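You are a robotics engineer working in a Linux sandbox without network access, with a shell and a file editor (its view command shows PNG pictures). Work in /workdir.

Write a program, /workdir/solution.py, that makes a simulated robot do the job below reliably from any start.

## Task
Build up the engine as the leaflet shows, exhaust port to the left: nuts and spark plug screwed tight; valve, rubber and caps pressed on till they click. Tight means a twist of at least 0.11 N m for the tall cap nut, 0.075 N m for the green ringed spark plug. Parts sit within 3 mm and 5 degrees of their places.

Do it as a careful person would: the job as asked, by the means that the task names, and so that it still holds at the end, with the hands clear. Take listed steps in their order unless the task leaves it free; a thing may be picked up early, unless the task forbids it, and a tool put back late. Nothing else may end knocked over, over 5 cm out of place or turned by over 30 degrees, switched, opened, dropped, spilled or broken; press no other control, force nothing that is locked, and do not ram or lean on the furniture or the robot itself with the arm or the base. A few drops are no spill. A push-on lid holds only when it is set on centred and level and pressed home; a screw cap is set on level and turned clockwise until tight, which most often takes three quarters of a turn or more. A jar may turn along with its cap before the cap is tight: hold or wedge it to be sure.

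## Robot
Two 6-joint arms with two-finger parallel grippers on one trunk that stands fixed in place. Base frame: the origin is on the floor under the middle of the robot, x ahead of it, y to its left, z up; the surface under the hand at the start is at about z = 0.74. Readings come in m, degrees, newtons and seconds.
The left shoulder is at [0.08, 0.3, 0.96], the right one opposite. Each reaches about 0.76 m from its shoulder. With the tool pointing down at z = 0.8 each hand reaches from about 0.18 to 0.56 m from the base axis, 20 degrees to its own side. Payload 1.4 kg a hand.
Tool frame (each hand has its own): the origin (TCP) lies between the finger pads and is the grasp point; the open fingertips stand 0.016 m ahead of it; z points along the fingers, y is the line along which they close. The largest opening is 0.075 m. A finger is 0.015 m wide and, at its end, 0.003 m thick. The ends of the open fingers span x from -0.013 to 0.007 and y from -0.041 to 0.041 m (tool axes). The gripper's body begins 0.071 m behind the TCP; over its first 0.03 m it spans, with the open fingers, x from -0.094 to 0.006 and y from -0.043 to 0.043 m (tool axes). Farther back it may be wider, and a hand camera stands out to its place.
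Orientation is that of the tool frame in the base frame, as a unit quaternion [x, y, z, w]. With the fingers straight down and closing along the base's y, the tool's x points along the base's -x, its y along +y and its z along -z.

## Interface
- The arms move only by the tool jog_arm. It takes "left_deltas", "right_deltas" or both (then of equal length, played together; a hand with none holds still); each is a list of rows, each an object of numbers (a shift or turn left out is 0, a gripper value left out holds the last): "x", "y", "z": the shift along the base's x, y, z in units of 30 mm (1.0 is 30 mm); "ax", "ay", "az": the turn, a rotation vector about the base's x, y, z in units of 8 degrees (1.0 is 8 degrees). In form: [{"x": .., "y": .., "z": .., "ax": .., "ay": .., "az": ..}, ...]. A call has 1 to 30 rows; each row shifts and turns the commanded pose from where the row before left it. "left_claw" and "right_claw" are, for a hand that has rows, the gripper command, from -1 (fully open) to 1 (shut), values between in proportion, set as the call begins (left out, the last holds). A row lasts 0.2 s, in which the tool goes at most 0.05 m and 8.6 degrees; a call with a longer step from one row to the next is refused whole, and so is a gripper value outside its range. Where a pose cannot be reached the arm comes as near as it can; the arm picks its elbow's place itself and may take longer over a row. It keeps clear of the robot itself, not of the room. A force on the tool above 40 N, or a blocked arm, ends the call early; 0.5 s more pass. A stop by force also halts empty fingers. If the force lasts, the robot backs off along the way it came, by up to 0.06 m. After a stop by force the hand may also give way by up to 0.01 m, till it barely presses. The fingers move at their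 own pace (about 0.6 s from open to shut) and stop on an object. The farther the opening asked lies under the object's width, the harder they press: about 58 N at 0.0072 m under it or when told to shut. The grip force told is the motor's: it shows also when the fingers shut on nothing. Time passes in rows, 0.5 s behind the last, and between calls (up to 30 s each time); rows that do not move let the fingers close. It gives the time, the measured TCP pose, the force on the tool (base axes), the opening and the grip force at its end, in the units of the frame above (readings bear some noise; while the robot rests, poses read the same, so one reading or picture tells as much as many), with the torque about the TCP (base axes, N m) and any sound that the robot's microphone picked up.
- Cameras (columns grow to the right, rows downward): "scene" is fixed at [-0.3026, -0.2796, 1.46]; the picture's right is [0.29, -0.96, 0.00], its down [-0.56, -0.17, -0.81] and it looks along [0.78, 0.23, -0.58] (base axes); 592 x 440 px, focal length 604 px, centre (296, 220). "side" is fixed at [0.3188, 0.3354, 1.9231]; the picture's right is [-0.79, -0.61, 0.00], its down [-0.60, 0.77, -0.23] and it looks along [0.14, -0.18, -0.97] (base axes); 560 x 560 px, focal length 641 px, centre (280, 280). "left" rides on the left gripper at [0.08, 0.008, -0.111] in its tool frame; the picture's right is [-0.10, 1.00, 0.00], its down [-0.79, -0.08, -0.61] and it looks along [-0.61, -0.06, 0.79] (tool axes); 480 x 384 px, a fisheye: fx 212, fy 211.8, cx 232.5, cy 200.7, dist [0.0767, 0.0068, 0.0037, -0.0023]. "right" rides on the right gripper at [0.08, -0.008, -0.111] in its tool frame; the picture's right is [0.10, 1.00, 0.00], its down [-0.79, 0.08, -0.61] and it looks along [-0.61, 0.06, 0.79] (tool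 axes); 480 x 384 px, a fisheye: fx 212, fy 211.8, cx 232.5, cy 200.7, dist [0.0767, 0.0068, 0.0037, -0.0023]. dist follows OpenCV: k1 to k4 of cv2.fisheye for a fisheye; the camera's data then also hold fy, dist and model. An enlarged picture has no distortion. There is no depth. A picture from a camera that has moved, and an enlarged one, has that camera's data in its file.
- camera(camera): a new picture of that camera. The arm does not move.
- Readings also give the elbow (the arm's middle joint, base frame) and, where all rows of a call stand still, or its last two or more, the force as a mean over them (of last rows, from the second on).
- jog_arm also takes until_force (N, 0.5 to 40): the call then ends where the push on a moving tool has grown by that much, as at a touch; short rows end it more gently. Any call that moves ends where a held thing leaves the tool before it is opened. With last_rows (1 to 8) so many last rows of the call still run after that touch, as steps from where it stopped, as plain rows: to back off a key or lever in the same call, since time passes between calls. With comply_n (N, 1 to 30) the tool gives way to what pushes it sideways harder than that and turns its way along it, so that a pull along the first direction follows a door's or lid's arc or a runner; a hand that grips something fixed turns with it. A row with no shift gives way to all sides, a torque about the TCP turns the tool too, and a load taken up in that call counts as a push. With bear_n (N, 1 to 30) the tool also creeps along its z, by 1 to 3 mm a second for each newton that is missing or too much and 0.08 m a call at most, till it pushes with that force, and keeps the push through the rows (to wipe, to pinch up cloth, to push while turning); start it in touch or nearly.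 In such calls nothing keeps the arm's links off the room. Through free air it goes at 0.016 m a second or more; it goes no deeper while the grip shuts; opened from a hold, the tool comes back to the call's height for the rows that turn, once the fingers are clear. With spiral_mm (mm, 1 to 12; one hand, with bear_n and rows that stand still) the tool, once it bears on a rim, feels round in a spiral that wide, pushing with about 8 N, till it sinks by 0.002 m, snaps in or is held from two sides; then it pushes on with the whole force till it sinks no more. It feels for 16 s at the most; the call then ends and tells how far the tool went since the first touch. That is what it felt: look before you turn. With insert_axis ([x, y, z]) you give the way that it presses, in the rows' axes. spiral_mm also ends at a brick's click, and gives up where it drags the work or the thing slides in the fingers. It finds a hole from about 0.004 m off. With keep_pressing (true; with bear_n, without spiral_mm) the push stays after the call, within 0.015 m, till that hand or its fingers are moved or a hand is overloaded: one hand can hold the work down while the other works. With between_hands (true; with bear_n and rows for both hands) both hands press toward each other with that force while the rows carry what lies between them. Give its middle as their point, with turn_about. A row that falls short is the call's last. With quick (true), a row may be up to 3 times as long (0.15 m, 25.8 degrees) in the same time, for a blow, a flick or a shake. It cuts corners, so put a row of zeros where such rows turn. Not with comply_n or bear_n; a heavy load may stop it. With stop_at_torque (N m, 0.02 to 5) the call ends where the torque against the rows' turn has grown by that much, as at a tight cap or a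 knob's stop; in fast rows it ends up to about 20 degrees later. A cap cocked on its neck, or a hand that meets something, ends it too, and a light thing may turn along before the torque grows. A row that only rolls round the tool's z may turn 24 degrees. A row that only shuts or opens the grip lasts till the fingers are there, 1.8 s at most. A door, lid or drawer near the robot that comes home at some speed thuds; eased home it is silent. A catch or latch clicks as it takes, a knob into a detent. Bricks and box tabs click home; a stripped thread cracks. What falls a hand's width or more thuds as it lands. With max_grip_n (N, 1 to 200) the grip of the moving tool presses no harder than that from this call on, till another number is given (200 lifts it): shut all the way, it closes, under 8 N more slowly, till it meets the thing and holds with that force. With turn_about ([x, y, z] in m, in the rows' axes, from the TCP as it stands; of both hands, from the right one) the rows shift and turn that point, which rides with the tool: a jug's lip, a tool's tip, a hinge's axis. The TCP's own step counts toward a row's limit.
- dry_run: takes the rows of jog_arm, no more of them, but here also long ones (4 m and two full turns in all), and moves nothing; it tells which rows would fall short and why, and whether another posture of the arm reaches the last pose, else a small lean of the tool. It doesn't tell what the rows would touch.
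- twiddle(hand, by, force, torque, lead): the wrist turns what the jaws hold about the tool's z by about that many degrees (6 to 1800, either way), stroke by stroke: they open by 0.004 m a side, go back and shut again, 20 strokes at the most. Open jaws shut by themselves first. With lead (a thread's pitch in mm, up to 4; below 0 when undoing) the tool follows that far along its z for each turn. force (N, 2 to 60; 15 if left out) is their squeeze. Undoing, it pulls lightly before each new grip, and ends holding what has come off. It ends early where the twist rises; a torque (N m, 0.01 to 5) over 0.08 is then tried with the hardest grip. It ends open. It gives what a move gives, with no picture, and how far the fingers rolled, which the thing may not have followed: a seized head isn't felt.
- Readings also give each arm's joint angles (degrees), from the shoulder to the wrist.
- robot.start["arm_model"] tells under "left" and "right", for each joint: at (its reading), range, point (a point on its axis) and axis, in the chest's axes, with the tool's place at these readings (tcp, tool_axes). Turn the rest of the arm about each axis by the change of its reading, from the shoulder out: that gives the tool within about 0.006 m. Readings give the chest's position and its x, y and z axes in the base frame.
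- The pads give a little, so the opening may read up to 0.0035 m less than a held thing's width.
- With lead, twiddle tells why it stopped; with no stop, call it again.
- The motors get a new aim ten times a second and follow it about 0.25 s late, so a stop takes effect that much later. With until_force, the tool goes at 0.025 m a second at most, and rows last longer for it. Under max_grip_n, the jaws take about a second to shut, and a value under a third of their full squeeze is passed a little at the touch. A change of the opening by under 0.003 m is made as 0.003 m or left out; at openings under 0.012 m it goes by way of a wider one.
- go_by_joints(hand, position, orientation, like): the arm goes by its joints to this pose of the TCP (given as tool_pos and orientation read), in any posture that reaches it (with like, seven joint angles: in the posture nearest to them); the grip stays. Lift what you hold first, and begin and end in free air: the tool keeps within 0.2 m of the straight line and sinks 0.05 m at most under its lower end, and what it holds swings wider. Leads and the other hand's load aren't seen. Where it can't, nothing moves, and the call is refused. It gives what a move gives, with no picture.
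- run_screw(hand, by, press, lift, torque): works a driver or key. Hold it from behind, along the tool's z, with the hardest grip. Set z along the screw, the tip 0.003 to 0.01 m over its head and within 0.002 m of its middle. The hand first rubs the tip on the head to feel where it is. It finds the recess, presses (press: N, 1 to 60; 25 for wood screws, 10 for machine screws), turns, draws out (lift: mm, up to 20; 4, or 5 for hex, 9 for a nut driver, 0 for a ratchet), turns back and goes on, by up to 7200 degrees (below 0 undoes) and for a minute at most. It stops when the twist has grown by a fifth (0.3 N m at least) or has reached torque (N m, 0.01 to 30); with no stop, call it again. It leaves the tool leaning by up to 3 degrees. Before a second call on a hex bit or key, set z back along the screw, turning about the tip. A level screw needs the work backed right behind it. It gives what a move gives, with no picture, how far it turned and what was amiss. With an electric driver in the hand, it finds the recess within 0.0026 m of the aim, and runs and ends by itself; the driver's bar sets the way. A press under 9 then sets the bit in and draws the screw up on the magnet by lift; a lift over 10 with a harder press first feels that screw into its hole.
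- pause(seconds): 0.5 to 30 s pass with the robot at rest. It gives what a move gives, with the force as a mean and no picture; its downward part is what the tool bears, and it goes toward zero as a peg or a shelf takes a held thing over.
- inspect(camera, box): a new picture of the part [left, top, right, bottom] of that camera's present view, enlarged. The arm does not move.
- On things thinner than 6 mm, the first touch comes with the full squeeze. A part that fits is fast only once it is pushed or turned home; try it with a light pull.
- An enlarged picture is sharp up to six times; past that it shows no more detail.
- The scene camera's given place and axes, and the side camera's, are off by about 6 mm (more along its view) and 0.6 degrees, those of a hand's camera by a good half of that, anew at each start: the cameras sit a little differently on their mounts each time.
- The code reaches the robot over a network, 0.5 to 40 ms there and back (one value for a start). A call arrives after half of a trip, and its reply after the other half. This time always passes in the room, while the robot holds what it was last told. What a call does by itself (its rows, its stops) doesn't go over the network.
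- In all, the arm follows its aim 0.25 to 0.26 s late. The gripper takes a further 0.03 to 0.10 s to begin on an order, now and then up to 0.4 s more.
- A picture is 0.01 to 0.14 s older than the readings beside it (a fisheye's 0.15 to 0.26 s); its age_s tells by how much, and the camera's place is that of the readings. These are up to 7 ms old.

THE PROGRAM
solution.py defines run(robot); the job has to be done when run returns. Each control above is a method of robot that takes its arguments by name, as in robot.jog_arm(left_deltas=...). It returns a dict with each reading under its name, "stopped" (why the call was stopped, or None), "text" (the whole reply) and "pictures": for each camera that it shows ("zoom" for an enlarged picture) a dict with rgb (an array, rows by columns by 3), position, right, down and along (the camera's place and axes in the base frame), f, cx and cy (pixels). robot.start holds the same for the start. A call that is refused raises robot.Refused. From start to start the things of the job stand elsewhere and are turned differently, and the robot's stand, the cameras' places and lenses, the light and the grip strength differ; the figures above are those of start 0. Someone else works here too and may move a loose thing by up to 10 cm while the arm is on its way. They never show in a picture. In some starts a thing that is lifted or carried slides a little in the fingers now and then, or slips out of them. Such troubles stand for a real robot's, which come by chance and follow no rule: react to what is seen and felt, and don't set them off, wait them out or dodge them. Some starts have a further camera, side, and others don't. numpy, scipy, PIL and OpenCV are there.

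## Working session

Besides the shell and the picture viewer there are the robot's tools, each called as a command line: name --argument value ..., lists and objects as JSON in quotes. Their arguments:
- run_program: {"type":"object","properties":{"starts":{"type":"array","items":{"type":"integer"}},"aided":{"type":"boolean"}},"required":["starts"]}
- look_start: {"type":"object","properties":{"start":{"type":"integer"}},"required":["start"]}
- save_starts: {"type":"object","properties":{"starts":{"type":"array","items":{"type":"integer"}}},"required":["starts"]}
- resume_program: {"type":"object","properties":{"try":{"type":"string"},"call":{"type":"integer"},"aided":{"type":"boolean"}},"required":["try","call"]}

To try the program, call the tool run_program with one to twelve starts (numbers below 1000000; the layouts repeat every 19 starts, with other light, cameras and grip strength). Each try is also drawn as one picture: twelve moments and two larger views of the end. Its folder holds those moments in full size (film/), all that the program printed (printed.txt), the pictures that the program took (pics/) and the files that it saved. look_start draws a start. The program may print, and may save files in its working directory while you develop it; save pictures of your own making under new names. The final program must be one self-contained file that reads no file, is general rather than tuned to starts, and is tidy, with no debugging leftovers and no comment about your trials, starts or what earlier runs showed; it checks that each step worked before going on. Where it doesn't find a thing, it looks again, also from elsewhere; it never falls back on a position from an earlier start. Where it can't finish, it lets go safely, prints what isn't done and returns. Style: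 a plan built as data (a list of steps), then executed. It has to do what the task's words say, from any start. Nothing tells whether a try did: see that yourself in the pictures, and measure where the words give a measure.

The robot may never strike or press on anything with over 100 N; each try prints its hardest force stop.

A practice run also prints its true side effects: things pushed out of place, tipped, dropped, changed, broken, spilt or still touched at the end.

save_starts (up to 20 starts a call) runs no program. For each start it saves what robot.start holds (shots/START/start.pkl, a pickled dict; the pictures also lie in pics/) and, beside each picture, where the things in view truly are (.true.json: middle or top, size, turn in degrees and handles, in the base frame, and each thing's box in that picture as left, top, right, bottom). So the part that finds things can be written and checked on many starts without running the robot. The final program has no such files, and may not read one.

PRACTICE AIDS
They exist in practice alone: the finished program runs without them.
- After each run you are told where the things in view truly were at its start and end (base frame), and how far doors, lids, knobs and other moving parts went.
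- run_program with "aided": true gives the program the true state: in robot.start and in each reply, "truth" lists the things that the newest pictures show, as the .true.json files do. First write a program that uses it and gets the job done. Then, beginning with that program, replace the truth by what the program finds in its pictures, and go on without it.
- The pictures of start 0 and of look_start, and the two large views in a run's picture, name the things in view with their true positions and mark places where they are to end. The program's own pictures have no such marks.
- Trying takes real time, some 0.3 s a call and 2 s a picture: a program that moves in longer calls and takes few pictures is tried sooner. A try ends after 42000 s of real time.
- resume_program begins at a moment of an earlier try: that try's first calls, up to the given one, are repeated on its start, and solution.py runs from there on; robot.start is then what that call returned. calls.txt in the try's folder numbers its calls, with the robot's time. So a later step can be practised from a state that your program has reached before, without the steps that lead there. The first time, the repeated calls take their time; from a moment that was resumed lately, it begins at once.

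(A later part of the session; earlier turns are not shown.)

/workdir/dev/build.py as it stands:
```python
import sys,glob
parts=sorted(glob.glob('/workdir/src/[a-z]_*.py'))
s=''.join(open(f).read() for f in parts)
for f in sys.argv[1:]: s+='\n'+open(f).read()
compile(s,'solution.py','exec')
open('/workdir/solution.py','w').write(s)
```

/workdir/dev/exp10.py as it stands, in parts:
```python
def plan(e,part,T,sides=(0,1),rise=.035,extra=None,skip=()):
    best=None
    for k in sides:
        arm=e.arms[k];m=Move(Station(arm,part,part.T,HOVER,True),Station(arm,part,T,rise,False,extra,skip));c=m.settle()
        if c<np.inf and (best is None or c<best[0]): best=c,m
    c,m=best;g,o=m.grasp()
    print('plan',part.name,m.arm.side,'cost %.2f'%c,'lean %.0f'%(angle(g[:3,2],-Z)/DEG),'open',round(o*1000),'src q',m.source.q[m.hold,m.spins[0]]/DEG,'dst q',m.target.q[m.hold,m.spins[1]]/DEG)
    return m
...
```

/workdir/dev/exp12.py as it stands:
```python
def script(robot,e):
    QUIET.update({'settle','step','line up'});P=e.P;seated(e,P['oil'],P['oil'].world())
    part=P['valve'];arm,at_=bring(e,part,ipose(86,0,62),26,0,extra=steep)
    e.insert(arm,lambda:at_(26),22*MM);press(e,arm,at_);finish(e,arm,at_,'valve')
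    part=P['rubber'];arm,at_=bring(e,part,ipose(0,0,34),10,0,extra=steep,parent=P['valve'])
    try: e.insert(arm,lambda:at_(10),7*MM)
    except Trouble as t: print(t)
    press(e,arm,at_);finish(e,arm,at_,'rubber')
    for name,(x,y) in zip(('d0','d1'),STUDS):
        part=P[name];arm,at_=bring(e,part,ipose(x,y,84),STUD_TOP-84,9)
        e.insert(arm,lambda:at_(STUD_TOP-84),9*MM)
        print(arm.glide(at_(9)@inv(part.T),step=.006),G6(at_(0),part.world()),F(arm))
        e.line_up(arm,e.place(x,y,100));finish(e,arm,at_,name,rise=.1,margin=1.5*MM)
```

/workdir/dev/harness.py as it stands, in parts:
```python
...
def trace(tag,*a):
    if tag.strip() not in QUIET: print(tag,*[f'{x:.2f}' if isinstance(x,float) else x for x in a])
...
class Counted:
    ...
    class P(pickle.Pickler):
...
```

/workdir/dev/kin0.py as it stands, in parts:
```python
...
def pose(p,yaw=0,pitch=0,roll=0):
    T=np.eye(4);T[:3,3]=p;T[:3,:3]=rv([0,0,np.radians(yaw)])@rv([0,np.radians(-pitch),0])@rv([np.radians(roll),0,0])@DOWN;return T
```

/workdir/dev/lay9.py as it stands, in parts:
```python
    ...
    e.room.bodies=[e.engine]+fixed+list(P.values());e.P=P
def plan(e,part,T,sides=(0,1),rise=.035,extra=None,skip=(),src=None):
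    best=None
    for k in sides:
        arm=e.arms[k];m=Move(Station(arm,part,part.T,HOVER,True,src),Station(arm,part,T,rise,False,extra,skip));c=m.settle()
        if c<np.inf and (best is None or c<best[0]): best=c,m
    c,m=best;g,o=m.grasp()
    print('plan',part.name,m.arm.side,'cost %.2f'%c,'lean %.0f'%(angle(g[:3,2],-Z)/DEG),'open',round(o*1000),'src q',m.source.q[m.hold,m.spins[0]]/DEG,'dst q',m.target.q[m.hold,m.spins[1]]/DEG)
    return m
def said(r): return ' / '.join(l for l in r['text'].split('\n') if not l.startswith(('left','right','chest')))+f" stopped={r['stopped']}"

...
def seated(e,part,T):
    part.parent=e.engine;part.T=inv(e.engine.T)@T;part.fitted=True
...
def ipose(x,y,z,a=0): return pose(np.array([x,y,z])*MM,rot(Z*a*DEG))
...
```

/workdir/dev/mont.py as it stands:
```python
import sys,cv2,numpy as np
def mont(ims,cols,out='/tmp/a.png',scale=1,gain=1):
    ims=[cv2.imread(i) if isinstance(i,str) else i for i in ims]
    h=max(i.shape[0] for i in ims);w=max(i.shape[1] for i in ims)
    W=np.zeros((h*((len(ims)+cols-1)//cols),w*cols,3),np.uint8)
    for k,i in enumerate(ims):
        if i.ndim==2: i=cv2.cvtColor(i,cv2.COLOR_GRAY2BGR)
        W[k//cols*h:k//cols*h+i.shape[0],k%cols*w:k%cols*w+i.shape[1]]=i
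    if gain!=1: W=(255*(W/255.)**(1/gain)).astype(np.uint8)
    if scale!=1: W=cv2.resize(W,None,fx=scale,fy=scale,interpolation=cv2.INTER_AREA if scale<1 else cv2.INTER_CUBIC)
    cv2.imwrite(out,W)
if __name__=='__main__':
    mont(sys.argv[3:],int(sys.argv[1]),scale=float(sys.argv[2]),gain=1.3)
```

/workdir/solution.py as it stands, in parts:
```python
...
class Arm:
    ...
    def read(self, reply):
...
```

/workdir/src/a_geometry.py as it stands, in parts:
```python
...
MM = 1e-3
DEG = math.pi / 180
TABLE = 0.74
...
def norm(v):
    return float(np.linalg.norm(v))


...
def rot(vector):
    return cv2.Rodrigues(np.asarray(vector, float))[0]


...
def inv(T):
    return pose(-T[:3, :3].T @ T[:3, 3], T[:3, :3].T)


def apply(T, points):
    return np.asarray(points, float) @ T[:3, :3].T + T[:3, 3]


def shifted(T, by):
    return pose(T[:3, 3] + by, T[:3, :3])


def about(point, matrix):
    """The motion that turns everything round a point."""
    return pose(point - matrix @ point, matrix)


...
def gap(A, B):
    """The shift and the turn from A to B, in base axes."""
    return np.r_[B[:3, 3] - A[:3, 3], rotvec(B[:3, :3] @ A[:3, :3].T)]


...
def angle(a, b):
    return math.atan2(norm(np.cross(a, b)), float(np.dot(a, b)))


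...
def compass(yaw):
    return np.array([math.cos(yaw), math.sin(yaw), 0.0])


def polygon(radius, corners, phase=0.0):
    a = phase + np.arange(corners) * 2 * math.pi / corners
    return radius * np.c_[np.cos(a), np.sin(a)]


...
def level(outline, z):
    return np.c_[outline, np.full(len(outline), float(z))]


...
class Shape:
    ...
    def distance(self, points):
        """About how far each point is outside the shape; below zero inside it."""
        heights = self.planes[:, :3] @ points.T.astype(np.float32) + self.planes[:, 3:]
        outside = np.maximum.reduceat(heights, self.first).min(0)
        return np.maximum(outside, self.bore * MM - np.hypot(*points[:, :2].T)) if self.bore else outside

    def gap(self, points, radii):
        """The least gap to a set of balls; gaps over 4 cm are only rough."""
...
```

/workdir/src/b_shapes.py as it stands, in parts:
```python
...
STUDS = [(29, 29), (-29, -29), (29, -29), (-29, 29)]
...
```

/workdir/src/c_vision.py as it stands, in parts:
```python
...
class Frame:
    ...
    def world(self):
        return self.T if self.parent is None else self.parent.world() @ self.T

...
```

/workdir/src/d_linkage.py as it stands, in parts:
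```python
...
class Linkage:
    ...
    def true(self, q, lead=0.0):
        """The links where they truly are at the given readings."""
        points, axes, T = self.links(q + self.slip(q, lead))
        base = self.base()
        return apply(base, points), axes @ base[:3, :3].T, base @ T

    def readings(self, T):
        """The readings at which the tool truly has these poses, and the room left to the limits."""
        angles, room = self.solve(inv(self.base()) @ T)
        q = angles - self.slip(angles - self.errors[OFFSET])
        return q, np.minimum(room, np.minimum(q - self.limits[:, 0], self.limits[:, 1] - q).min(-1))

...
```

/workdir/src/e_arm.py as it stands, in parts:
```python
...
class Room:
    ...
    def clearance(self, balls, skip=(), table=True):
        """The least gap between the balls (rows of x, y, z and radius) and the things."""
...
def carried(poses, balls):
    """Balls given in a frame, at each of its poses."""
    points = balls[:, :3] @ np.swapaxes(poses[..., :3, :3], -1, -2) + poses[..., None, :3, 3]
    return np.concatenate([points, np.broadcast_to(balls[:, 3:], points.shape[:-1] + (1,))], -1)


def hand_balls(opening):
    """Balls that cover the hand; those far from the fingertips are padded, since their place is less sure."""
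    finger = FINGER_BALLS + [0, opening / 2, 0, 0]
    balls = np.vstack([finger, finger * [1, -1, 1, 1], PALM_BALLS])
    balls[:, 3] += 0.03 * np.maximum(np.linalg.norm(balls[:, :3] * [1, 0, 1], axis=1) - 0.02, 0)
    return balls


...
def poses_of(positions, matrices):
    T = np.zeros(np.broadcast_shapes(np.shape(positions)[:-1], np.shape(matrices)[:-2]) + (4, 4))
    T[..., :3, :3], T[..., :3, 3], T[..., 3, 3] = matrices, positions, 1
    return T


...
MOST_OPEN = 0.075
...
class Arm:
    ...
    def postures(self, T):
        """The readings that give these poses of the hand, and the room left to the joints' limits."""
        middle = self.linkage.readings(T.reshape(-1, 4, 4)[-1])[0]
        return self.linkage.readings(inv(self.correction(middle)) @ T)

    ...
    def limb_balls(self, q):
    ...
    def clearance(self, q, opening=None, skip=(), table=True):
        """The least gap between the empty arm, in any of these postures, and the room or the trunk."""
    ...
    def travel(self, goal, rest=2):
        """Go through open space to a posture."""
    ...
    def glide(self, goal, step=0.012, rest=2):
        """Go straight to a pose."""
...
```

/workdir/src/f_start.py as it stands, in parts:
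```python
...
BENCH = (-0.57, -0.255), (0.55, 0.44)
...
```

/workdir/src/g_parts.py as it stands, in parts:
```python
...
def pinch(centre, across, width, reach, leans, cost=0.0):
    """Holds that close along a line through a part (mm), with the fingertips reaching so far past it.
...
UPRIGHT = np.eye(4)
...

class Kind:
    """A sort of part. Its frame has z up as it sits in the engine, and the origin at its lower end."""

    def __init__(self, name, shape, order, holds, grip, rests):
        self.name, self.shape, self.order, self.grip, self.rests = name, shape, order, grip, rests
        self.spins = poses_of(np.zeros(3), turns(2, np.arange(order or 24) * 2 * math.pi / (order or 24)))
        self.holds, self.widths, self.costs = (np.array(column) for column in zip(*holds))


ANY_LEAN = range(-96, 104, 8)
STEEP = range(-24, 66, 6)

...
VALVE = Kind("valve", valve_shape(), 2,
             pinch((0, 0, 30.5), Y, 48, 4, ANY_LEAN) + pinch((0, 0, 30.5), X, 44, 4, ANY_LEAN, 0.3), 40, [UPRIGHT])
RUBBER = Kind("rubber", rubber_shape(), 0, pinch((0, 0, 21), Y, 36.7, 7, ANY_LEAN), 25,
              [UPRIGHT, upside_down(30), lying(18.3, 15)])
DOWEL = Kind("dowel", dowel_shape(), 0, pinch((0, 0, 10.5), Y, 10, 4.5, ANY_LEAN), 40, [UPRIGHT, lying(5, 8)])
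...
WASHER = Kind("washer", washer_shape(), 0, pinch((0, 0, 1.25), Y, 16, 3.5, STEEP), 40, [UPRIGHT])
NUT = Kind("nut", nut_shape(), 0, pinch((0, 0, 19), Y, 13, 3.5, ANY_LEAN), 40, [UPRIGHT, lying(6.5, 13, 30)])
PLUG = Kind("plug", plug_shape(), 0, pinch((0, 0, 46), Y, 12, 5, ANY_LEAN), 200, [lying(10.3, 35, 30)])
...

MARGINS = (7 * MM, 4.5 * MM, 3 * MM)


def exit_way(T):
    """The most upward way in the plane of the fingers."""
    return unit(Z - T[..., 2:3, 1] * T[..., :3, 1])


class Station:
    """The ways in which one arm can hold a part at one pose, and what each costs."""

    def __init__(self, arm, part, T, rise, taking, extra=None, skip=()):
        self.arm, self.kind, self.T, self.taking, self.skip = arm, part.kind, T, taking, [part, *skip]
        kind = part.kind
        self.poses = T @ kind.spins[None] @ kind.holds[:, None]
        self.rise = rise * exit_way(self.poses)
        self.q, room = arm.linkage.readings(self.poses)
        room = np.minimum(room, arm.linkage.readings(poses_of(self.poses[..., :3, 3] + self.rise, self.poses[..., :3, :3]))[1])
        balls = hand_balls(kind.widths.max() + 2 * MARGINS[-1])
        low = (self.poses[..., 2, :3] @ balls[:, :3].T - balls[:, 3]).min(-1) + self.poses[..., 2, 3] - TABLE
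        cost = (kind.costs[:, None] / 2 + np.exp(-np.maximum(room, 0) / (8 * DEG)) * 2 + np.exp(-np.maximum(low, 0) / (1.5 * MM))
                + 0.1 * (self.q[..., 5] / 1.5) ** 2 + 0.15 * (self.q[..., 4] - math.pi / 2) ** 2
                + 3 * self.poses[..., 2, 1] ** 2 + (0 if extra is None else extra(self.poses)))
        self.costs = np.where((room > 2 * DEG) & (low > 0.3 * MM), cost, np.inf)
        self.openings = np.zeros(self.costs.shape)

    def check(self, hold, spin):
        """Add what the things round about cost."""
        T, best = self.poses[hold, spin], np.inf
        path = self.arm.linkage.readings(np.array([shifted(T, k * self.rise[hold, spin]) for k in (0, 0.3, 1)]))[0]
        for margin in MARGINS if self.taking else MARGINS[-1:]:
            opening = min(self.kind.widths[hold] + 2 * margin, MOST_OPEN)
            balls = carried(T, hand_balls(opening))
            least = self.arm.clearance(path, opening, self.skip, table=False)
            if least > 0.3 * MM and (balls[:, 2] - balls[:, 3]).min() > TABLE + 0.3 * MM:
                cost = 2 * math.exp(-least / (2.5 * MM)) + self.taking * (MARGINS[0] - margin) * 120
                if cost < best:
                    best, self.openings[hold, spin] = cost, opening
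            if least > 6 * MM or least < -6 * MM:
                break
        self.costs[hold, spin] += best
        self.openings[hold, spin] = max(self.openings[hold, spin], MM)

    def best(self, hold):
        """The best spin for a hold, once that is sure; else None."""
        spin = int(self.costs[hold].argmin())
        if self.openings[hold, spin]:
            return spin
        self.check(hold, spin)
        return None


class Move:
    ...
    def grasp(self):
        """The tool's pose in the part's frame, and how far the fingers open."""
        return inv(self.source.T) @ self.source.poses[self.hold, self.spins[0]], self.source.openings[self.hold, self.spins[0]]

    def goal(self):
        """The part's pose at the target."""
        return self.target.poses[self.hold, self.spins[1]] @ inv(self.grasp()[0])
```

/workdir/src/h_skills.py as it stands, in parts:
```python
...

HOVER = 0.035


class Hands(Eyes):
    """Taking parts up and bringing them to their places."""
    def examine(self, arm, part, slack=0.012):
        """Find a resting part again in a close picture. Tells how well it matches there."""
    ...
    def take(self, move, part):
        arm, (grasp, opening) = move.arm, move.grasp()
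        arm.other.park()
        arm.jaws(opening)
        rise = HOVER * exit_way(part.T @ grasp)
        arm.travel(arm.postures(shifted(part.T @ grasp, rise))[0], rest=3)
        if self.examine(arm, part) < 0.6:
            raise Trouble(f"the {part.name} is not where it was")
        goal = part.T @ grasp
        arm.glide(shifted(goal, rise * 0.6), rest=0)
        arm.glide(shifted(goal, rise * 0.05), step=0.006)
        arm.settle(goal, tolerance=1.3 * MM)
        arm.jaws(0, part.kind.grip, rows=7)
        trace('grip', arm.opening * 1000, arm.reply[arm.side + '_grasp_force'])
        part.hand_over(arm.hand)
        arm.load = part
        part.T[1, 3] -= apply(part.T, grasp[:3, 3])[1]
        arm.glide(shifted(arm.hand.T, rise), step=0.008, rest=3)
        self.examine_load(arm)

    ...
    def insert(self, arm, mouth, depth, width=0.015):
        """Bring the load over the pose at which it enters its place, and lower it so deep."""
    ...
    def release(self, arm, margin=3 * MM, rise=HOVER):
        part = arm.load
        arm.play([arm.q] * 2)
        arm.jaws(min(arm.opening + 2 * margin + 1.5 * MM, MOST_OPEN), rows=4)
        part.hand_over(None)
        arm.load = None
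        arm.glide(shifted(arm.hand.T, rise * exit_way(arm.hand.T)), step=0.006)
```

resume_program --try "022_start9" --call 79

```text
start 9: the program ran to its end; ended at 93 s after 0 calls; force stops 0; side effects: none; picture: runs/023_start9/film.png
truly, at the start (base frame, m): base gasket middle [0.32, 0.125, 0.755], turned -105.0 degrees; copper head gasket middle [0.351, 0.241, 0.755], turned -105.0 degrees; finned barrel middle [0.511, 0.103, 0.777], turned 93.0 degrees; cylinder head middle [0.511, 0.3, 0.756], turned -16.0 degrees; hollow dowel middle [0.662, 0.052, 0.748], turned -68.0 degrees; hollow dowel middle [0.408, -0.37, 0.748], turned -119.0 degrees; thick washer middle [0.308, -0.025, 0.756], turned -90.0 degrees; thick washer middle [0.308, -0.075, 0.756], turned -90.0 degrees; thick washer middle [0.308, -0.125, 0.756], turned -90.0 degrees; thick washer middle [0.308, -0.175, 0.756], turned -90.0 degrees; tall cap nut middle [0.392, -0.057, 0.752], turned 65.0 degrees; tall cap nut middle [0.405, -0.104, 0.747], turned -170.0 degrees; tall cap nut middle [0.35, -0.125, 0.761], turned -90.0 degrees; tall cap nut middle [0.293, -0.274, 0.747], turned -171.0 degrees; green ringed spark plug middle [0.586, -0.253, 0.75], turned -114.0 degrees; plug cap middle [0.474, -0.322, 0.75], turned -133.0 degrees
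truly, at the end (base frame, m): base gasket middle [0.32, 0.125, 0.755], turned -105.0 degrees; copper head gasket middle [0.351, 0.241, 0.755], turned -105.0 degrees; finned barrel middle [0.511, 0.103, 0.777], turned 93.0 degrees; cylinder head middle [0.511, 0.3, 0.756], turned -16.0 degrees; hollow dowel middle [0.662, 0.052, 0.748], turned -68.0 degrees; hollow dowel middle [0.408, -0.37, 0.748], turned -119.0 degrees; thick washer middle [0.308, -0.025, 0.756], turned -90.0 degrees; thick washer middle [0.308, -0.075, 0.756], turned -90.0 degrees; thick washer middle [0.308, -0.125, 0.756], turned -90.0 degrees; thick washer middle [0.308, -0.175, 0.756], turned -90.0 degrees; tall cap nut middle [0.392, -0.057, 0.752], turned 65.0 degrees; tall cap nut middle [0.405, -0.104, 0.747], turned -170.0 degrees; tall cap nut middle [0.35, -0.125, 0.761], turned -90.0 degrees; tall cap nut middle [0.293, -0.274, 0.747], turned -171.0 degrees; green ringed spark plug middle [0.586, -0.253, 0.75], turned -114.0 degrees; plug cap middle [0.474, -0.322, 0.75], turned -133.0 degrees
    c,m=best;g,o=m.grasp()
    ^^^
TypeError: cannot unpack non-iterable NoneType object
```

```bash
cd /workdir/runs/023_start9; cut -c1-250 log.txt
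```

```text
resumed /workdir/runs/022_start9/ck_93.3_79.pkl
Traceback (most recent call last):
  File "solution.py", line 1816, in run
    try: script(ROBOT,restore())
         ~~~~~~^^^^^^^^^^^^^^^^^
  File "solution.py", line 1872, in script
    part=P['valve'];arm,at_=bring(e,part,ipose(86,0,62),26,0,extra=steep)
                            ~~~~~^^^^^^^^^^^^^^^^^^^^^^^^^^^^^^^^^^^^^^^^
  File "solution.py", line 1848, in bring
    m=plan(e,part,shifted(parent.world()@seat,low*MM*Z),sides,rise=(mouth-low)*MM+.02,extra=extra,src=src);arm=m.arm
  File "solution.py", line 1840, in plan
    c,m=best;g,o=m.grasp()
    ^^^
TypeError: cannot unpack non-iterable NoneType object
```

```bash
cd /workdir/dev; cat > off.py <<'E'
import glob,sys,os,pickle
os.environ['OMP_NUM_THREADS']='1'
import __main__
G=__main__.__dict__
def boot(*extra):
    for f in sorted(glob.glob('/workdir/src/[a-z]_*.py'))+['/workdir/dev/harness.py']+['/workdir/dev/'+x for x in extra]: exec(compile(open(f).read(),f,'exec'),G)
class Fake:
    class Refused(Exception): pass
    n=0
    def __init__(s,n=9): s.start=pickle.load(open(f'/workdir/shots/{n}/start.pkl','rb'))
def ck(pattern,n=9):
    G['ROBOT']=Fake(n);return G['load_ck'](sorted(glob.glob(f'/workdir/runs/{pattern}'))[-1],G['ROBOT'])[0]
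E
head -c 300 ../solution.py; grep -n "__name__" ../solution.py; python3 - <<'E'
import pickletools,pickle
f=open('/workdir/runs/022_start9/ck_93.3_79.pkl','rb');pickle.load(f)
for k,(op,arg,pos) in enumerate(pickletools.genops(f)):
    if k<12: print(op.name,arg)
E
```

```text
import itertools
import math

import cv2
import numpy as np
from scipy.spatial import ConvexHull
from scipy.spatial.transform import Rotation

cv2.setNumThreads(1)

MM = 1e-3
DEG = math.pi / 180
TABLE = 0.74
X, Y, Z = np.eye(3)


class Trouble(Exception):
    """A step did not come out as it should.1777:    g={k:v for k,v in globals().items() if isinstance(v,(type,Shape)) or callable(v) and getattr(v,'__module__',None)==__name__ or type(v).__name__=='Kind'}
1779:        if type(v).__name__=='Kind': g[k+'.shape']=v.shape
PROTO 4
FRAME 66244
SHORT_BINUNICODE Hands
MEMOIZE None
BINPERSID None
EMPTY_TUPLE None
NEWOBJ None
MEMOIZE None
EMPTY_DICT None
MEMOIZE None
MARK None
SHORT_BINUNICODE robot
```

```bash
cd /workdir/dev; cat > t13.py <<'E'
from off import *
boot('lay9.py');e=ck('022*/ck_93*')
part=e.P['valve'];arm=e.arms[1]
s=Station(arm,part,part.T,HOVER,True);t=Station(arm,part,e.engine.T@ipose(86,0,62),.046,False)
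for h in range(len(s.costs)):
    a=s.costs[h].copy(),t.costs[h].copy()
    for st in (s,t):
        for sp in range(2):
            if st.costs[h,sp]<np.inf: st.check(h,sp)
    if np.isfinite(a[0]).any(): print(h,'lean',ANY_LEAN[h%25],a[0],s.costs[h],a[1],t.costs[h])
E
python3 t13.py
```

```text
41 lean 32 [0.84  inf] [inf inf] [ inf 0.16] [ inf 1.58]
42 lean 40 [0.21  inf] [inf inf] [ inf 0.16] [ inf 1.59]
43 lean 48 [0.19  inf] [inf inf] [ inf 0.17] [inf 1.6]
44 lean 56 [0.21  inf] [inf inf] [ inf 0.18] [ inf 1.61]
```

```bash
cd /workdir/dev; cat >> off.py <<'E'
def why(arm,q,opening,skip=()):
    np=G['np'];hand=G['carried'](arm.linkage.true(q)[2],G['hand_balls'](opening)).reshape(-1,4);limbs=arm.limb_balls(q)[...,3:,:].reshape(-1,4);out=[]
    for b in arm.room.bodies+[arm.room.trunk]:
        if b in skip: continue
        for nm,B in (('hand',hand),('limb',limbs)):
            d=b.shape.distance(G['apply'](G['inv'](b.world()),B[:,:3]))-B[:,3];k=d.argmin()
            if d[k]<.005: out.append((b.name,nm,round(float(d[k])*1000,1),(G['hand_balls'](opening)[k%len(G['hand_balls'](opening))]*1000).round() if nm=='hand' else k))
    return out
E
cat > t13.py <<'E'
from off import *
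boot('lay9.py');e=ck('022*/ck_93*')
part=e.P['valve'];arm=e.arms[1]
s=Station(arm,part,part.T,HOVER,True);t=Station(arm,part,e.engine.T@ipose(86,0,62),.046,False)
for h in (41,42,43,44): print(why(arm,s.q[h,0],.05,[part]),why(arm,t.q[h,1],.05,[part]),s.q[h,0]/DEG)
E
python3 t13.py
```

```text
[('engine', 'hand', -6.3, array([  88.,    0., -121.,   25.]))] [('engine', 'hand', 0.9, array([ 6., 25., 16.,  0.]))] [  7.12  72.42  38.09  39.67 105.4   23.89]
[('engine', 'hand', -18.1, array([  88.,    0., -121.,   25.]))] [('engine', 'hand', 0.8, array([ 6., 25., 16.,  0.]))] [  8.37  63.65  59.15  20.15 109.47  22.81]
[('engine', 'hand', -22.5, array([  88.,    0., -121.,   25.]))] [('engine', 'hand', 0.8, array([ 6., 25., 16.,  0.]))] [  9.63  59.36  72.6    3.53 113.5   21.05]
[('engine', 'hand', -24.0, array([  88.,    0., -121.,   25.]))] [('engine', 'hand', 0.8, array([ 6., 25., 16.,  0.]))] [ 10.86  57.67  82.48 -12.45 117.34  18.53]
```

```bash
cd /workdir; python3 - <<'E'
p='src/g_parts.py';s=open(p).read()
s=s.replace('''             pinch((0, 0, 30.5), Y, 48, 4, ANY_LEAN) + pinch((0, 0, 30.5), X, 44, 4, ANY_LEAN, 0.3), 40, [UPRIGHT])''',
'''             pinch((0, 0, 30.5), Y, 48, 4, ANY_LEAN) + pinch((0, 0, 30.5), X, 44, 4, ANY_LEAN, 0.3)
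             + [hold for a in range(0, 180, 15) for hold in pinch((0, 0, 41), compass(a * DEG), 26, 3, STEEP, 0.5)],
             40, [UPRIGHT])''')
open(p,'w').write(s)
E
cd dev; cat > t13.py <<'E'
from off import *
boot('lay9.py');e=ck('022*/ck_93*')
part=e.P['valve'];m=plan(e,part,e.engine.T@ipose(86,0,62),rise=.046,extra=steep)
plan(e,e.P['d1'],e.engine.T@ipose(-29,-29,93),rise=.1)
for k,T in dict(green=ipose(0,0,160),barrel=ipose(0,0,83.5),copper=ipose(0,0,160),head=ipose(0,0,159)).items():
    try: plan(e,e.P[k],e.engine.T@T,rise=.04)
    except TypeError: print(k,'none')
E
python3 t13.py
```

```text
plan valve right cost 0.97 lean 36 open 40 src q [ 3.99 62.4  57.66 22.67 88.14 -4.68] dst q [ 13.9   22.49 112.41   9.22  80.71 -14.84]
plan dowel left cost 2.01 lean 48 open 24 src q [-15.48  82.25  29.85  29.8  121.29  30.24] dst q [-40.65  35.26 100.27  -2.43  93.69   0.6 ]
plan base gasket right cost 0.52 lean 24 open 31 src q [ 62.06  50.74  79.91  41.88 112.86  73.02] dst q [24.21 30.85 80.99 45.02 99.58 20.62]
barrel none
plan head gasket left cost 1.14 lean 42 open 33 src q [ -1.49  17.93 158.57 -35.85  98.73   7.19] dst q [-45.65  45.89  61.73  41.08  61.79 -39.5 ]
head none
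```

```bash
cd /workdir/dev; cat >> off.py <<'E'
def explain(arm,part,T,rise=.04):
    np=G['np'];s=G['Station'](arm,part,part.T,.035,True);t=G['Station'](arm,part,T,rise,False)
    ok=np.isfinite(s.costs).any(1)&np.isfinite(t.costs).any(1);print(part.name,arm.side,'reach src',np.isfinite(s.costs).sum(),'dst',np.isfinite(t.costs).sum(),'both',ok.sum())
    for h in np.flatnonzero(ok)[:14]:
        print(' hold',h,'lean %.0f'%(G['angle'](part.kind.holds[h][:3,2],-G['Z'])/G['DEG']))
        for nm,st in (('src',s),('dst',t)):
            for sp in np.flatnonzero(np.isfinite(st.costs[h]))[:2]: print('    ',nm,sp,why(arm,st.q[h,sp],part.kind.widths[h]+.006,[part]))
E
cat > t13.py <<'E'
from off import *
boot('lay9.py');e=ck('022*/ck_93*')
for k,T in dict(barrel=ipose(0,0,83.5),head=ipose(0,0,159)).items():
    explain(e.arms[0],e.P[k],e.engine.T@T)
E
python3 t13.py | cut -c1-220
```

```text
barrel left reach src 51 dst 15 both 0
head left reach src 24 dst 3 both 2
 hold 12 lean 48
     src 1 [('barrel', 'hand', -23.2, array([  88.,    0., -121.,   25.]))]
     dst 1 []
 hold 13 lean 54
     src 1 [('barrel', 'hand', -23.4, array([  88.,    0., -121.,   25.]))]
     dst 1 []
```

```bash
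cd /workdir; python3 - <<'E'
p='src/g_parts.py';s=open(p).read()
i=s.index("class Station:")
s=s[:i]+'''class Station:
    """The ways in which one arm can hold a part at one pose, and what each costs."""

    def __init__(self, arm, part, T, rise=HOVER, taking=True, extra=None, skip=()):
        self.arm, self.kind, self.T, self.taking, self.skip = arm, part.kind, T, taking, [part, *skip]
        kind = part.kind
        self.poses = T @ kind.spins[None] @ kind.holds[:, None]
        self.rise = rise * exit_way(self.poses)
        self.costs, self.q = np.full(self.poses.shape[:2], np.inf), np.zeros(self.poses.shape[:2] + (6,))
        self.openings = np.zeros(self.costs.shape)
        low = (self.poses[..., 2, :3] @ kind.extremes[:, :3].T - kind.extremes[:, 3]).min(-1) + self.poses[..., 2, 3] - TABLE
        able = (low > 0.3 * MM) & (np.abs(self.poses[..., 2, 1]) < 0.6)
        poses = self.poses[able]
        q, room = arm.linkage.readings(poses)
        room = np.minimum(room, arm.linkage.readings(poses_of(poses[:, :3, 3] + self.rise[able], poses[:, :3, :3]))[1])
        cost = (2 * np.exp(-np.maximum(room, 0) / (8 * DEG)) + np.exp(-low[able] / (1.5 * MM)) + 0.1 * (q[:, 5] / 1.5) ** 2
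                + 0.15 * (q[:, 4] - math.pi / 2) ** 2 + 6 * poses[:, 2, 1] ** 2 + (0 if extra is None else extra(poses)))
        self.q[able], self.costs[able] = q, np.where(room > 2 * DEG, cost, np.inf)
        self.costs += kind.costs[:, None] / 2

    def check(self, hold, spin):
        """Add what the things round about cost."""
        T, best = self.poses[hold, spin], np.inf
        path = self.arm.linkage.readings(np.array([shifted(T, k * self.rise[hold, spin]) for k in (0, 0.3, 1)]))[0]
        for margin in MARGINS if self.taking else MARGINS[-1:]:
            opening = min(self.kind.widths[hold] + 2 * margin, MOST_OPEN)
            balls = carried(T, hand_balls(opening))
            least = self.arm.clearance(path, opening, self.skip, table=False)
            if least > 0.3 * MM and (balls[:, 2] - balls[:, 3]).min() > TABLE + 0.3 * MM:
                cost = 2 * math.exp(-least / (2.5 * MM)) + self.taking * (MARGINS[0] - margin) * 120
                if cost < best:
                    best, self.openings[hold, spin] = cost, opening
            if least > 6 * MM or least < -6 * MM:
                break
        self.costs[hold, spin] += best
        self.openings[hold, spin] = max(self.openings[hold, spin], MM)

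    def confirm(self, hold):
        """Check the best spin for a hold against the things round about. Tells whether it already was."""
        spin = int(self.costs[hold].argmin())
        known = self.openings[hold, spin] > 0
        if not known:
            self.check(hold, spin)
        return known


class Move:
    """One arm's way to take a part at one station and to put it down at another."""

    def __init__(self, source, target, hold):
        self.arm, self.final, self.width = source.arm, not target.taking, source.kind.widths[hold]
        first, second = (int(station.costs[hold].argmin()) for station in (source, target))
        self.grasp, self.opening = inv(source.T) @ source.poses[hold, first], source.openings[hold, first]
        self.centre = (source.kind.spins[first] @ source.kind.holds[hold])[:3, 3]
        self.goal = target.poses[hold, second] @ inv(self.grasp)


def free_spots(room, arms, part, count=11):
    """Places on the bench, within easy reach and apart from each other, where a part may be put down."""
    grid = np.array(list(itertools.product(*(np.arange(a + 0.05, b - 0.05, 0.02) for a, b in zip(*BENCH)))))
    points = apply(room.engine.T, level(grid, 0))
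    free = np.min([points @ wall[:3] + wall[3] for wall in room.walls] + [grid[:, 1] - BENCH[0][1]], axis=0)
    for body in room.bodies:
        if body is not part:
            hull = ConvexHull(apply(body.world(), body.shape.corners)[:, :2]).equations
            free = np.minimum(free, (points[:, :2] @ hull[:, :2].T + hull[:, 2]).max(1))
    free -= part.shape.radius * 0.85
    reaches = np.sort([np.linalg.norm((points - arm.linkage.foot)[:, :2], axis=1) for arm in arms], axis=0)
    worth = np.minimum(free, 0.05) / 0.05 - (np.abs(reaches[0] - 0.4) / 0.17) ** 2 + 0.5 * (reaches[-1] < 0.55)
    worth[(free < 0.008) | (points[:, 0] < 0.2 + part.shape.radius) | (reaches[0] > 0.62)] = -np.inf
    spots = []
    while len(spots) < count and worth.max() > -np.inf:
        spots.append((points[worth.argmax()], free[worth.argmax()]))
        worth[np.linalg.norm(points - spots[-1][0], axis=1) < 0.065] = -np.inf
    return spots


def stopovers(room, arms, part):
    """Poses in which a part may rest between two holds, each with its cost."""
    for spot, free in free_spots(room, arms, part):
        for rest in part.kind.rests:
            order = part.kind.order if abs(rest[2, 2]) > 0.99 else 1
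            for yaw in np.arange(0, 360 / order, 30) if order else [0]:
                yield pose(spot, rot(Z * yaw * DEG)) @ rest, REGRASP_COST + 2 * math.exp(-free / 0.015)


def cheapest_way(stations, tolls, goals, most):
    """The cheapest chain of moves from the first station of an arm to its goal, and its cost."""
    costs = np.array([[station.costs.min(1) for station in row] for row in stations])
    while True:
        rested, layers, ends = np.r_[0, np.full(len(tolls) - 1, np.inf)], [], []
        for _ in range(most):
            taken = rested[:, None] + costs
            put = (taken.min(1)[:, None] + costs).transpose(1, 0, 2).reshape(len(tolls), -1)
            ends.append(taken.min(1) + [goal.costs.min(1) for goal in goals])
            layers.append((taken.argmin(1), put.argmin(1)))
            rested = put.min(1) + tolls
        if np.min(ends) == np.inf:
            return [], np.inf
        last, side, hold = np.unravel_index(np.argmin(ends), np.shape(ends))
        target, chain, sure = goals[side], [], True
        for layer in range(last, -1, -1):
            node = layers[layer][0][side, hold]
            chain.insert(0, (stations[side][node], target, hold))
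            sure &= stations[side][node].confirm(hold) & target.confirm(hold)
            costs[side, node, hold] = stations[side][node].costs[hold].min()
            if target in stations[side]:
                costs[side, stations[side].index(target), hold] = target.costs[hold].min()
            if layer:
                side, hold = divmod(layers[layer - 1][1][node], costs.shape[2])
                target = stations[side][node]
        if sure:
            return [Move(*link) for link in chain], float(np.min(ends))


def plan_moves(arms, part, goals):
    """The moves that bring a part to a goal: at once if that is easy, else by putting it down on the way."""
    stations = [[Station(arm, part, part.T)] for arm in arms]
    moves, cost = cheapest_way(stations, [np.inf], goals, 1)
    if cost > REGRASP_COST + 1.5:
        stops = list(stopovers(arms[0].room, arms, part))
        for arm, row in zip(arms, stations):
            row += [Station(arm, part, T) for T, _ in stops]
        moves, cost = cheapest_way(stations, [np.inf] + [toll for _, toll in stops], goals, 4)
    return moves, cost
'''
s=s.replace("MARGINS = (7 * MM, 4.5 * MM, 3 * MM)\n","HOVER = 0.035\nREGRASP_COST = 2.5\n")
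s=s.replace('''class Kind:
''','''MARGINS = (7 * MM, 4.5 * MM, 3 * MM)


class Kind:
''')
s=s.replace('''        self.holds, self.widths, self.costs = (np.array(column) for column in zip(*holds))
''','''        self.holds, self.widths, self.costs = (np.array(column) for column in zip(*holds))
        balls = hand_balls(self.widths.min() + 2 * MARGINS[-1])
        ways = np.array([rot(X * a) @ (x, 0, z) for a in (-0.5, -0.1, 0.1, 0.5) for x, z in polygon(1.0, 72)])
        self.extremes = balls[np.unique((ways @ balls[:, :3].T + balls[:, 3]).argmax(1))]
''')
s=s.replace('pinch((0, 0, 19), Y, 13, 3.5, ANY_LEAN)','pinch((0, 0, 19), Y, 15, 3.5, ANY_LEAN)')
open(p,'w').write(s)
p='src/h_skills.py';s=open(p).read()
s=s.replace("HOVER = 0.035\n\n\n","").replace("arm, (grasp, opening) = move.arm, move.grasp()","arm, grasp, opening = move.arm, move.grasp, move.opening")
s=s.replace("apply(part.T, grasp[:3, 3])[1]","apply(part.T, move.centre)[1]")
s+='''
    def put_down(self, arm, T):
        """Set the load on the bench."""
        part = arm.load
        arm.travel(arm.postures(shifted(T, 0.025 * Z) @ inv(part.T))[0])
        arm.glide(shifted(T, 4 * MM * Z) @ inv(part.T), step=0.007, rest=0)
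        arm.glide(shifted(T, -4 * MM * Z) @ inv(part.T), step=0.002)
        trace('put down', gap(T, part.world()) * np.repeat([1000, 1 / DEG], 3))
        self.release(arm, 5 * MM)
        part.T = pose((*part.T[:2, 3], T[2, 3]), T[:3, :3])
'''
open(p,'w').write(s)
p='dev/lay9.py';s=open(p).read()
i=s.index("def plan(");j=s.index("def said")
s=s[:i]+'''def plan(e,part,T,sides=(0,1),rise=.035,extra=None,skip=()):
    t0=time.process_time();arms=[e.arms[k] for k in sides]
    moves,c=plan_moves(arms,part,[Station(arm,part,T,rise,False,extra,skip) for arm in arms])
    print('plan',part.name,'cost %.2f'%c,'cpu %.1f'%(time.process_time()-t0),[(m.arm.side,'lean %.0f'%(angle(m.grasp[:3,2],-Z)/DEG*np.sign(-m.grasp[2,0])),round(m.opening*1000),apply(inv(e.engine.T),m.goal[:3,3]).round(2).tolist(),round(m.goal[2,2],1).item()) for m in moves])
    return moves
'''+s[j:]
s=s.replace('''    m=plan(e,part,shifted(parent.world()@seat,low*MM*Z),sides,rise=(mouth-low)*MM+.02,extra=extra,src=src);arm=m.arm
    e.take(m,part)
    S=inv(parent.world())@shifted(m.goal(),-low*MM*Z)''','''    while True:
        m=plan(e,part,shifted(parent.world()@seat,low*MM*Z),sides,rise=(mouth-low)*MM+.02,extra=extra)[0];arm=m.arm
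        e.take(m,part)
        if m.final: break
        e.put_down(arm,m.goal);e.examine(arm,part)
    S=inv(parent.world())@shifted(m.goal,-low*MM*Z)''')
open(p,'w').write(s)
E
cd dev; cat > t13.py <<'E'
from off import *
boot('lay9.py');e=ck('022*/ck_93*');P=e.P
def go(k,T,**kw):
    plan(e,P[k],e.engine.T@T,**kw);seated(e,P[k],e.engine.T@T)
go('valve',ipose(86,0,62),rise=.046,extra=steep);go('rubber',ipose(86,0,96),extra=steep);go('d0',ipose(29,29,93),rise=.1);go('d1',ipose(-29,-29,93),rise=.1)
go('green',ipose(0,0,160));P['green'].T=ipose(0,0,92)
go('barrel',ipose(0,0,83.5),rise=.11);go('copper',ipose(0,0,162));go('head',ipose(0,0,159))
for k,(x,y) in enumerate(STUDS): go(f'w{k}',ipose(x,y,181));P[f'w{k}'].T=ipose(x,y,171)
for k,(x,y) in enumerate(STUDS): go(f'n{k}',ipose(x,y,180))
go('plug',ipose(0,0,165));go('cap',ipose(0,0,205),extra=steep)
E
python3 t13.py | cut -c1-260
```

```text
plan valve cost 0.97 cpu 0.0 [('right', 'lean 36', 40, [0.09, 0.0, 0.06], 1.0)]
plan rubber cost 0.22 cpu 0.1 [('right', 'lean 8', 51, [0.09, 0.0, 0.1], 1.0)]
plan dowel cost 1.02 cpu 0.2 [('right', 'lean 48', 24, [0.03, 0.03, 0.09], 1.0)]
plan dowel cost 2.01 cpu 0.0 [('left', 'lean 48', 24, [-0.03, -0.03, 0.09], 1.0)]
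plan base gasket cost 0.51 cpu 0.1 [('right', 'lean 24', 31, [-0.0, -0.0, 0.16], 1.0)]
plan barrel cost 3.50 cpu 0.2 [('left', 'lean 18', 42, [-0.22, 0.01, 0.0], 1.0), ('right', 'lean 42', 42, [-0.0, 0.0, 0.08], 1.0)]
plan head gasket cost inf cpu 0.1 []
plan head cost 0.52 cpu 0.0 [('left', 'lean 48', 47, [0.0, 0.0, 0.16], 1.0)]
plan washer cost 2.27 cpu 0.4 [('right', 'lean 30', 30, [0.03, 0.03, 0.18], 1.0)]
plan washer cost 2.41 cpu 0.7 [('right', 'lean 24', 30, [-0.03, -0.03, 0.18], 1.0)]
plan washer cost 2.32 cpu 0.7 [('right', 'lean 24', 30, [0.03, -0.03, 0.18], 1.0)]
plan washer cost 2.34 cpu 0.4 [('right', 'lean 30', 30, [-0.03, 0.03, 0.18], 1.0)]
plan nut cost 0.84 cpu 0.1 [('right', 'lean 80', 29, [0.03, 0.03, 0.18], 1.0)]
plan nut cost 0.17 cpu 0.1 [('left', 'lean 40', 29, [-0.03, -0.03, 0.18], 1.0)]
plan nut cost inf cpu 0.2 []
plan nut cost inf cpu 0.2 []
plan plug cost 2.17 cpu 0.1 [('right', 'lean 72', 18, [0.0, 0.0, 0.17], 1.0)]
plan plug cap cost 3.70 cpu 0.1 [('right', 'lean -72', 27, [0.0, -0.0, 0.21], 1.0)]
```

```bash
cd /workdir/dev; python3 build.py harness.py lay9.py exp12.py
```

```text
(no output)
```

resume_program --try "022_start9" --call 79

```text
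start 9: the program ran to its end; ended at 362 s after 234 calls; force stops 0; side effects: none; picture: runs/024_start9/film.png
truly, at the start (base frame, m): base gasket middle [0.32, 0.125, 0.755], turned -105.0 degrees; copper head gasket middle [0.351, 0.241, 0.755], turned -105.0 degrees; finned barrel middle [0.511, 0.103, 0.777], turned 93.0 degrees; cylinder head middle [0.511, 0.3, 0.756], turned -16.0 degrees; hollow dowel middle [0.662, 0.052, 0.748], turned -68.0 degrees; hollow dowel middle [0.408, -0.37, 0.748], turned -119.0 degrees; thick washer middle [0.308, -0.025, 0.756], turned -90.0 degrees; thick washer middle [0.308, -0.075, 0.756], turned -90.0 degrees; thick washer middle [0.308, -0.125, 0.756], turned -90.0 degrees; thick washer middle [0.308, -0.175, 0.756], turned -90.0 degrees; tall cap nut middle [0.392, -0.057, 0.752], turned 65.0 degrees; tall cap nut middle [0.405, -0.104, 0.747], turned -170.0 degrees; tall cap nut middle [0.35, -0.125, 0.761], turned -90.0 degrees; tall cap nut middle [0.293, -0.274, 0.747], turned -171.0 degrees; green ringed spark plug middle [0.586, -0.253, 0.75], turned -114.0 degrees; plug cap middle [0.474, -0.322, 0.75], turned -133.0 degrees
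truly, at the end (base frame, m): base gasket middle [0.32, 0.125, 0.755], turned -105.0 degrees; copper head gasket middle [0.351, 0.241, 0.755], turned -105.0 degrees; finned barrel middle [0.511, 0.103, 0.777], turned 93.0 degrees; cylinder head middle [0.511, 0.3, 0.756], turned -16.0 degrees; hollow dowel middle [0.467, -0.069, 0.84], turned -65.0 degrees; hollow dowel middle [0.519, -0.119, 0.835], turned -52.0 degrees; thick washer middle [0.308, -0.025, 0.756], turned -90.0 degrees; thick washer middle [0.308, -0.075, 0.756], turned -90.0 degrees; thick washer middle [0.308, -0.125, 0.756], turned -90.0 degrees; thick washer middle [0.308, -0.175, 0.756], turned -90.0 degrees; tall cap nut middle [0.392, -0.057, 0.752], turned 65.0 degrees; tall cap nut middle [0.405, -0.104, 0.747], turned -170.0 degrees; tall cap nut middle [0.35, -0.125, 0.761], turned -90.0 degrees; tall cap nut middle [0.293, -0.274, 0.747], turned -171.0 degrees; green ringed spark plug middle [0.586, -0.253, 0.75], turned -114.0 degrees; plug cap middle [0.474, -0.322, 0.75], turned -133.0 degrees
examine dowel 0.34 [  2.23 -15.15   2.49] [  1.6    2.08 -12.97]
END [ 1.55 -3.14 10.6  -0.46 -0.61 -0.26]
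CK call 313 t 362 cpu 5 d1
```

```bash
cd /workdir/runs/024_start9; cut -c1-250 log.txt
```

```text
resumed /workdir/runs/022_start9/ck_93.3_79.pkl
plan valve cost 0.97 cpu 0.0 [('right', 'lean 36', 40, [0.09, 0.0, 0.06], 1.0)]
examine valve 0.94 [-0.74  1.3  -0.06] [-0.24  0.13 -0.2 ]
grip 25.00 35.10
load valve 0.94 [0.3  0.32 0.37] [-0.65 -0.15 -0.18] sd [0.11 0.17 0.09]
load valve 0.94 [-0.11  0.06  0.14] [-0.08 -0.07  0.03] sd [0.11 0.17 0.08]
off [ 0.26 -1.34  2.7   0.41 -0.32 -0.45]
off [ 0.1  -1.21  2.53  0.42 -0.29 -0.43]
off [-1.1   1.17  2.18  0.24 -0.28  0.08]
lowered [  1.07   1.53 -21.37   0.26  -0.53   0.08]
5 pos [ 0.3   2.22  4.16  0.21 -0.46  0.22] [ 3.1 -0.4  2.3] t: 138.0 stopped=None
10 pos [-1.84  0.35  0.2  -0.02 -0.09  0.04] [2.9 1.  6.5] t: 139.2 stopped=None
15 pos [-3.87 -0.64 -1.89 -0.14  0.36 -0.02] [ 3.7  0.8 13.4] t: 140.3 stopped=None
20 pos [-7.12 -0.98 -4.93 -0.25  0.87  0.03] [ 2.8  0.8 18. ] t: 141.4 stopped=None
25 pos [-0.75  0.33  0.39 -0.07 -0.42 -0.01] [-0.9 -0.6  3.9] t: 143.1 / stops so far: 1 / stopped in row 3 (right hand): the arm was blocked; the commanded pose is now the measured one stopped=stopped in row 3 (right hand): the arm was blocked; the 
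30 pos [-1.08  0.   -1.89 -0.13 -0.23 -0.04] [-0.6 -0.1  2.8] t: 145.5 / heard: snap / stops so far: 2 / stopped in row 7 (right hand): the arm was blocked; the commanded pose is now the measured one stopped=stopped in row 7 (right hand): the arm was
examine valve 0.93 [-1.08 -0.8   0.56] [-0.    0.55 -0.09]
END [-0.14  0.16  0.8   0.04 -0.09 -0.06]
CK call 132 t 154 cpu 1 valve
plan rubber cost 0.20 cpu 0.0 [('right', 'lean 8', 51, [0.09, 0.0, 0.1], 1.0)]
examine rubber 0.92 [ 0.51 -1.63  1.67] [-0.62 -0.12 12.29]
grip 35.20 21.90
load rubber 0.97 [-0.4  -0.08  0.17] [ 0.07 -0.07 -0.04] sd [0.11 0.06 0.1 ]
load rubber 0.94 [ 0.14  0.03 -0.05] [ 0.03  0.13 -0.01] sd [0.11 0.06 0.1 ]
off [-0.23 -1.02  3.3   0.25  0.01 -2.5 ]
off [-0.36 -0.51  3.19  0.32  0.   -3.17]
lowered [ 0.2   0.13 -2.86  0.31 -0.12 -0.43]
load rubber 0.94 [-0.12 -0.01  0.11] [-0.05 -0.18  0.01] sd [0.11 0.06 0.1 ]
off [ 0.37  0.44  3.69  0.33 -0.19 -1.62]
lowered [ 0.03  0.02 -7.74  0.2   0.1  -0.36]
5 pos [ 0.01  0.23  1.09  0.21  0.08 -0.21] [1.6 0.8 2. ] t: 208.9 / stops so far: 2 stopped=None
10 pos [-0.44  0.56 -0.28  0.22  0.21 -0.17] [-2.2 -1.2  7.3] t: 210.1 / stops so far: 2 stopped=None
15 pos [-0.44  0.21 -0.99  0.12  0.25 -0.18] [-0.6 -1.  13.4] t: 211.2 / stops so far: 2 stopped=None
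20 pos [-0.9   0.14 -2.2   0.08  0.43 -0.18] [-0.7  0.5 18.2] t: 212.4 / stops so far: 2 stopped=None
25 pos [-2.39  0.14 -4.77 -0.02  0.71 -0.12] [ 0.7  1.3 21.6] t: 213.5 / stops so far: 2 stopped=None
30 pos [ -2.83  -1.15 -17.69  -0.2    1.54  -0.42] [ 4.1  1.5 24.1] t: 214.7 / heard: snap / stops so far: 2 stopped=None
examine rubber 0.45 [ 8.72 -2.17  2.42] [2.79 0.38 5.48]
END [  0.31   0.79 -11.78   0.12   0.64  -0.26]
CK call 195 t 221 cpu 2 rubber
plan dowel cost 1.02 cpu 0.2 [('right', 'lean 48', 24, [0.03, 0.03, 0.09], 1.0)]
examine dowel 0.93 [ 1.68 -0.66  3.24] [-0.73 -0.21 -1.63]
grip 9.00 36.40
load dowel 0.93 [0.1  0.06 0.1 ] [-0.01  0.08  0.03] sd [0.34 0.19 0.06]
load dowel 0.90 [ 0.76 -0.21 -0.93] [-0.49 -0.72  1.22] sd [0.35 0.19 0.07]
off [-0.32  0.77  1.27  0.27 -1.23  1.86]
lowered [ 1.62  3.72  0.16  1.13 -0.6   0.25]
load dowel 0.91 [ 0.16 -0.14 -0.33] [ 0.11  0.47 -0.28] sd [0.35 0.17 0.06]
off [-0.1   0.43  1.97  0.16 -0.03  0.05]
lowered [ 4.6   4.94 -3.4   1.55 -1.73  0.57]
load dowel 0.92 [ 0.05 -0.12 -0.26] [ 0.29  0.94 -0.74] sd [0.34 0.18 0.06]
off [-0.62  0.42  2.21  0.02  0.02  0.02]
lowered [ 1.3   3.06  0.12  0.83 -0.64  0.32]
load dowel 0.94 [-0.11  0.    0.14] [ 0.02  0.58 -0.05] sd [0.34 0.24 0.05]
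off [ 0.18 -1.73  1.26 -0.85 -0.96  0.7 ]
off [-0.07 -0.77  1.38 -0.62 -1.27  1.24]
lowered [-0.36 -0.39 -9.45 -0.33 -0.29 -0.03]
None [ 0.42 -0.72  6.78 -0.48 -0.36 -0.13] [ 1.6 -1.   3.8]
examine dowel 0.83 [-2.04 -2.08 -1.29] [ -0.07   0.36 -20.71]
END [ -1.97  -3.6    5.9   -0.11   0.05 -20.9 ]
CK call 273 t 308 cpu 4 d0
plan dowel cost 2.01 cpu 0.0 [('left', 'lean 48', 24, [-0.03, -0.03, 0.09], 1.0)]
examine dowel 0.93 [-5.35 -1.11 -0.35] [0.23 0.07 7.64]
grip 8.50 38.80
load dowel 0.80 [ 1.04 -0.09 -1.14] [-0.76  2.45  1.87] sd [0.29 0.39 0.06]
load dowel 0.91 [-0.02  0.73 -0.26] [ 0.51  3.38 -1.34] sd [0.26 0.39 0.04]
off [ 0.32 -0.53  0.12  0.95 -0.16 -0.9 ]
lowered [ 0.7  -1.75 -9.08 -0.15 -0.21 -0.11]
None [ 0.91 -3.53 10.68 -0.45 -0.34 -0.07] [ 1.1 -0.6  4.4]
examine dowel 0.34 [  2.23 -15.15   2.49] [  1.6    2.08 -12.97]
END [ 1.55 -3.14 10.6  -0.46 -0.61 -0.26]
CK call 313 t 362 cpu 5 d1
```

```bash
cd /workdir/runs/024_start9; ls v*.jpg | tr '\n' ' '; python3 ../../dev/mont.py 5 0.65 v0195* v0205* v0209* v0215* v0216* $(ls v*.jpg | tail -10) 2>&1 | tail -1
```

```text
v0082_0.jpg v0090_0.jpg v0093_0.jpg v0094_0.jpg v0105_0.jpg v0109_0.jpg v0119_0.jpg v0132_0.jpg v0136_0.jpg v0144_0.jpg v0147_0.jpg v0148_0.jpg v0159_0.jpg v0169_0.jpg v0173_0.jpg v0174_0.jpg v0182_0.jpg v0195_0.jpg v0198_0.jpg v0204_0.jpg v0207_0.jpg v0208_0.jpg v0219_0.jpg v0223_0.jpg v0224_0.jpg v0228_0.jpg v0232_0.jpg v0233_0.jpg v0239_0.jpg v0243_0.jpg v0244_0.jpg v0255_0.jpg v0265_0.jpg v0269_0.jpg v0273_0.jpg v0277_0.jpg v0290_0.jpg v0293_0.jpg v0294_0.jpg v0305_0.jpg v0309_0.jpg v0313_0.jpg AttributeError: 'NoneType' object has no attribute 'shape'
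```

```bash
cd /workdir/runs/024_start9; python3 ../../dev/mont.py 5 0.65 v0195* v0208* v0219* v0228* v0273* v0290* v0294* v0305* v0309* v0313*
```

```text
(no output)
```

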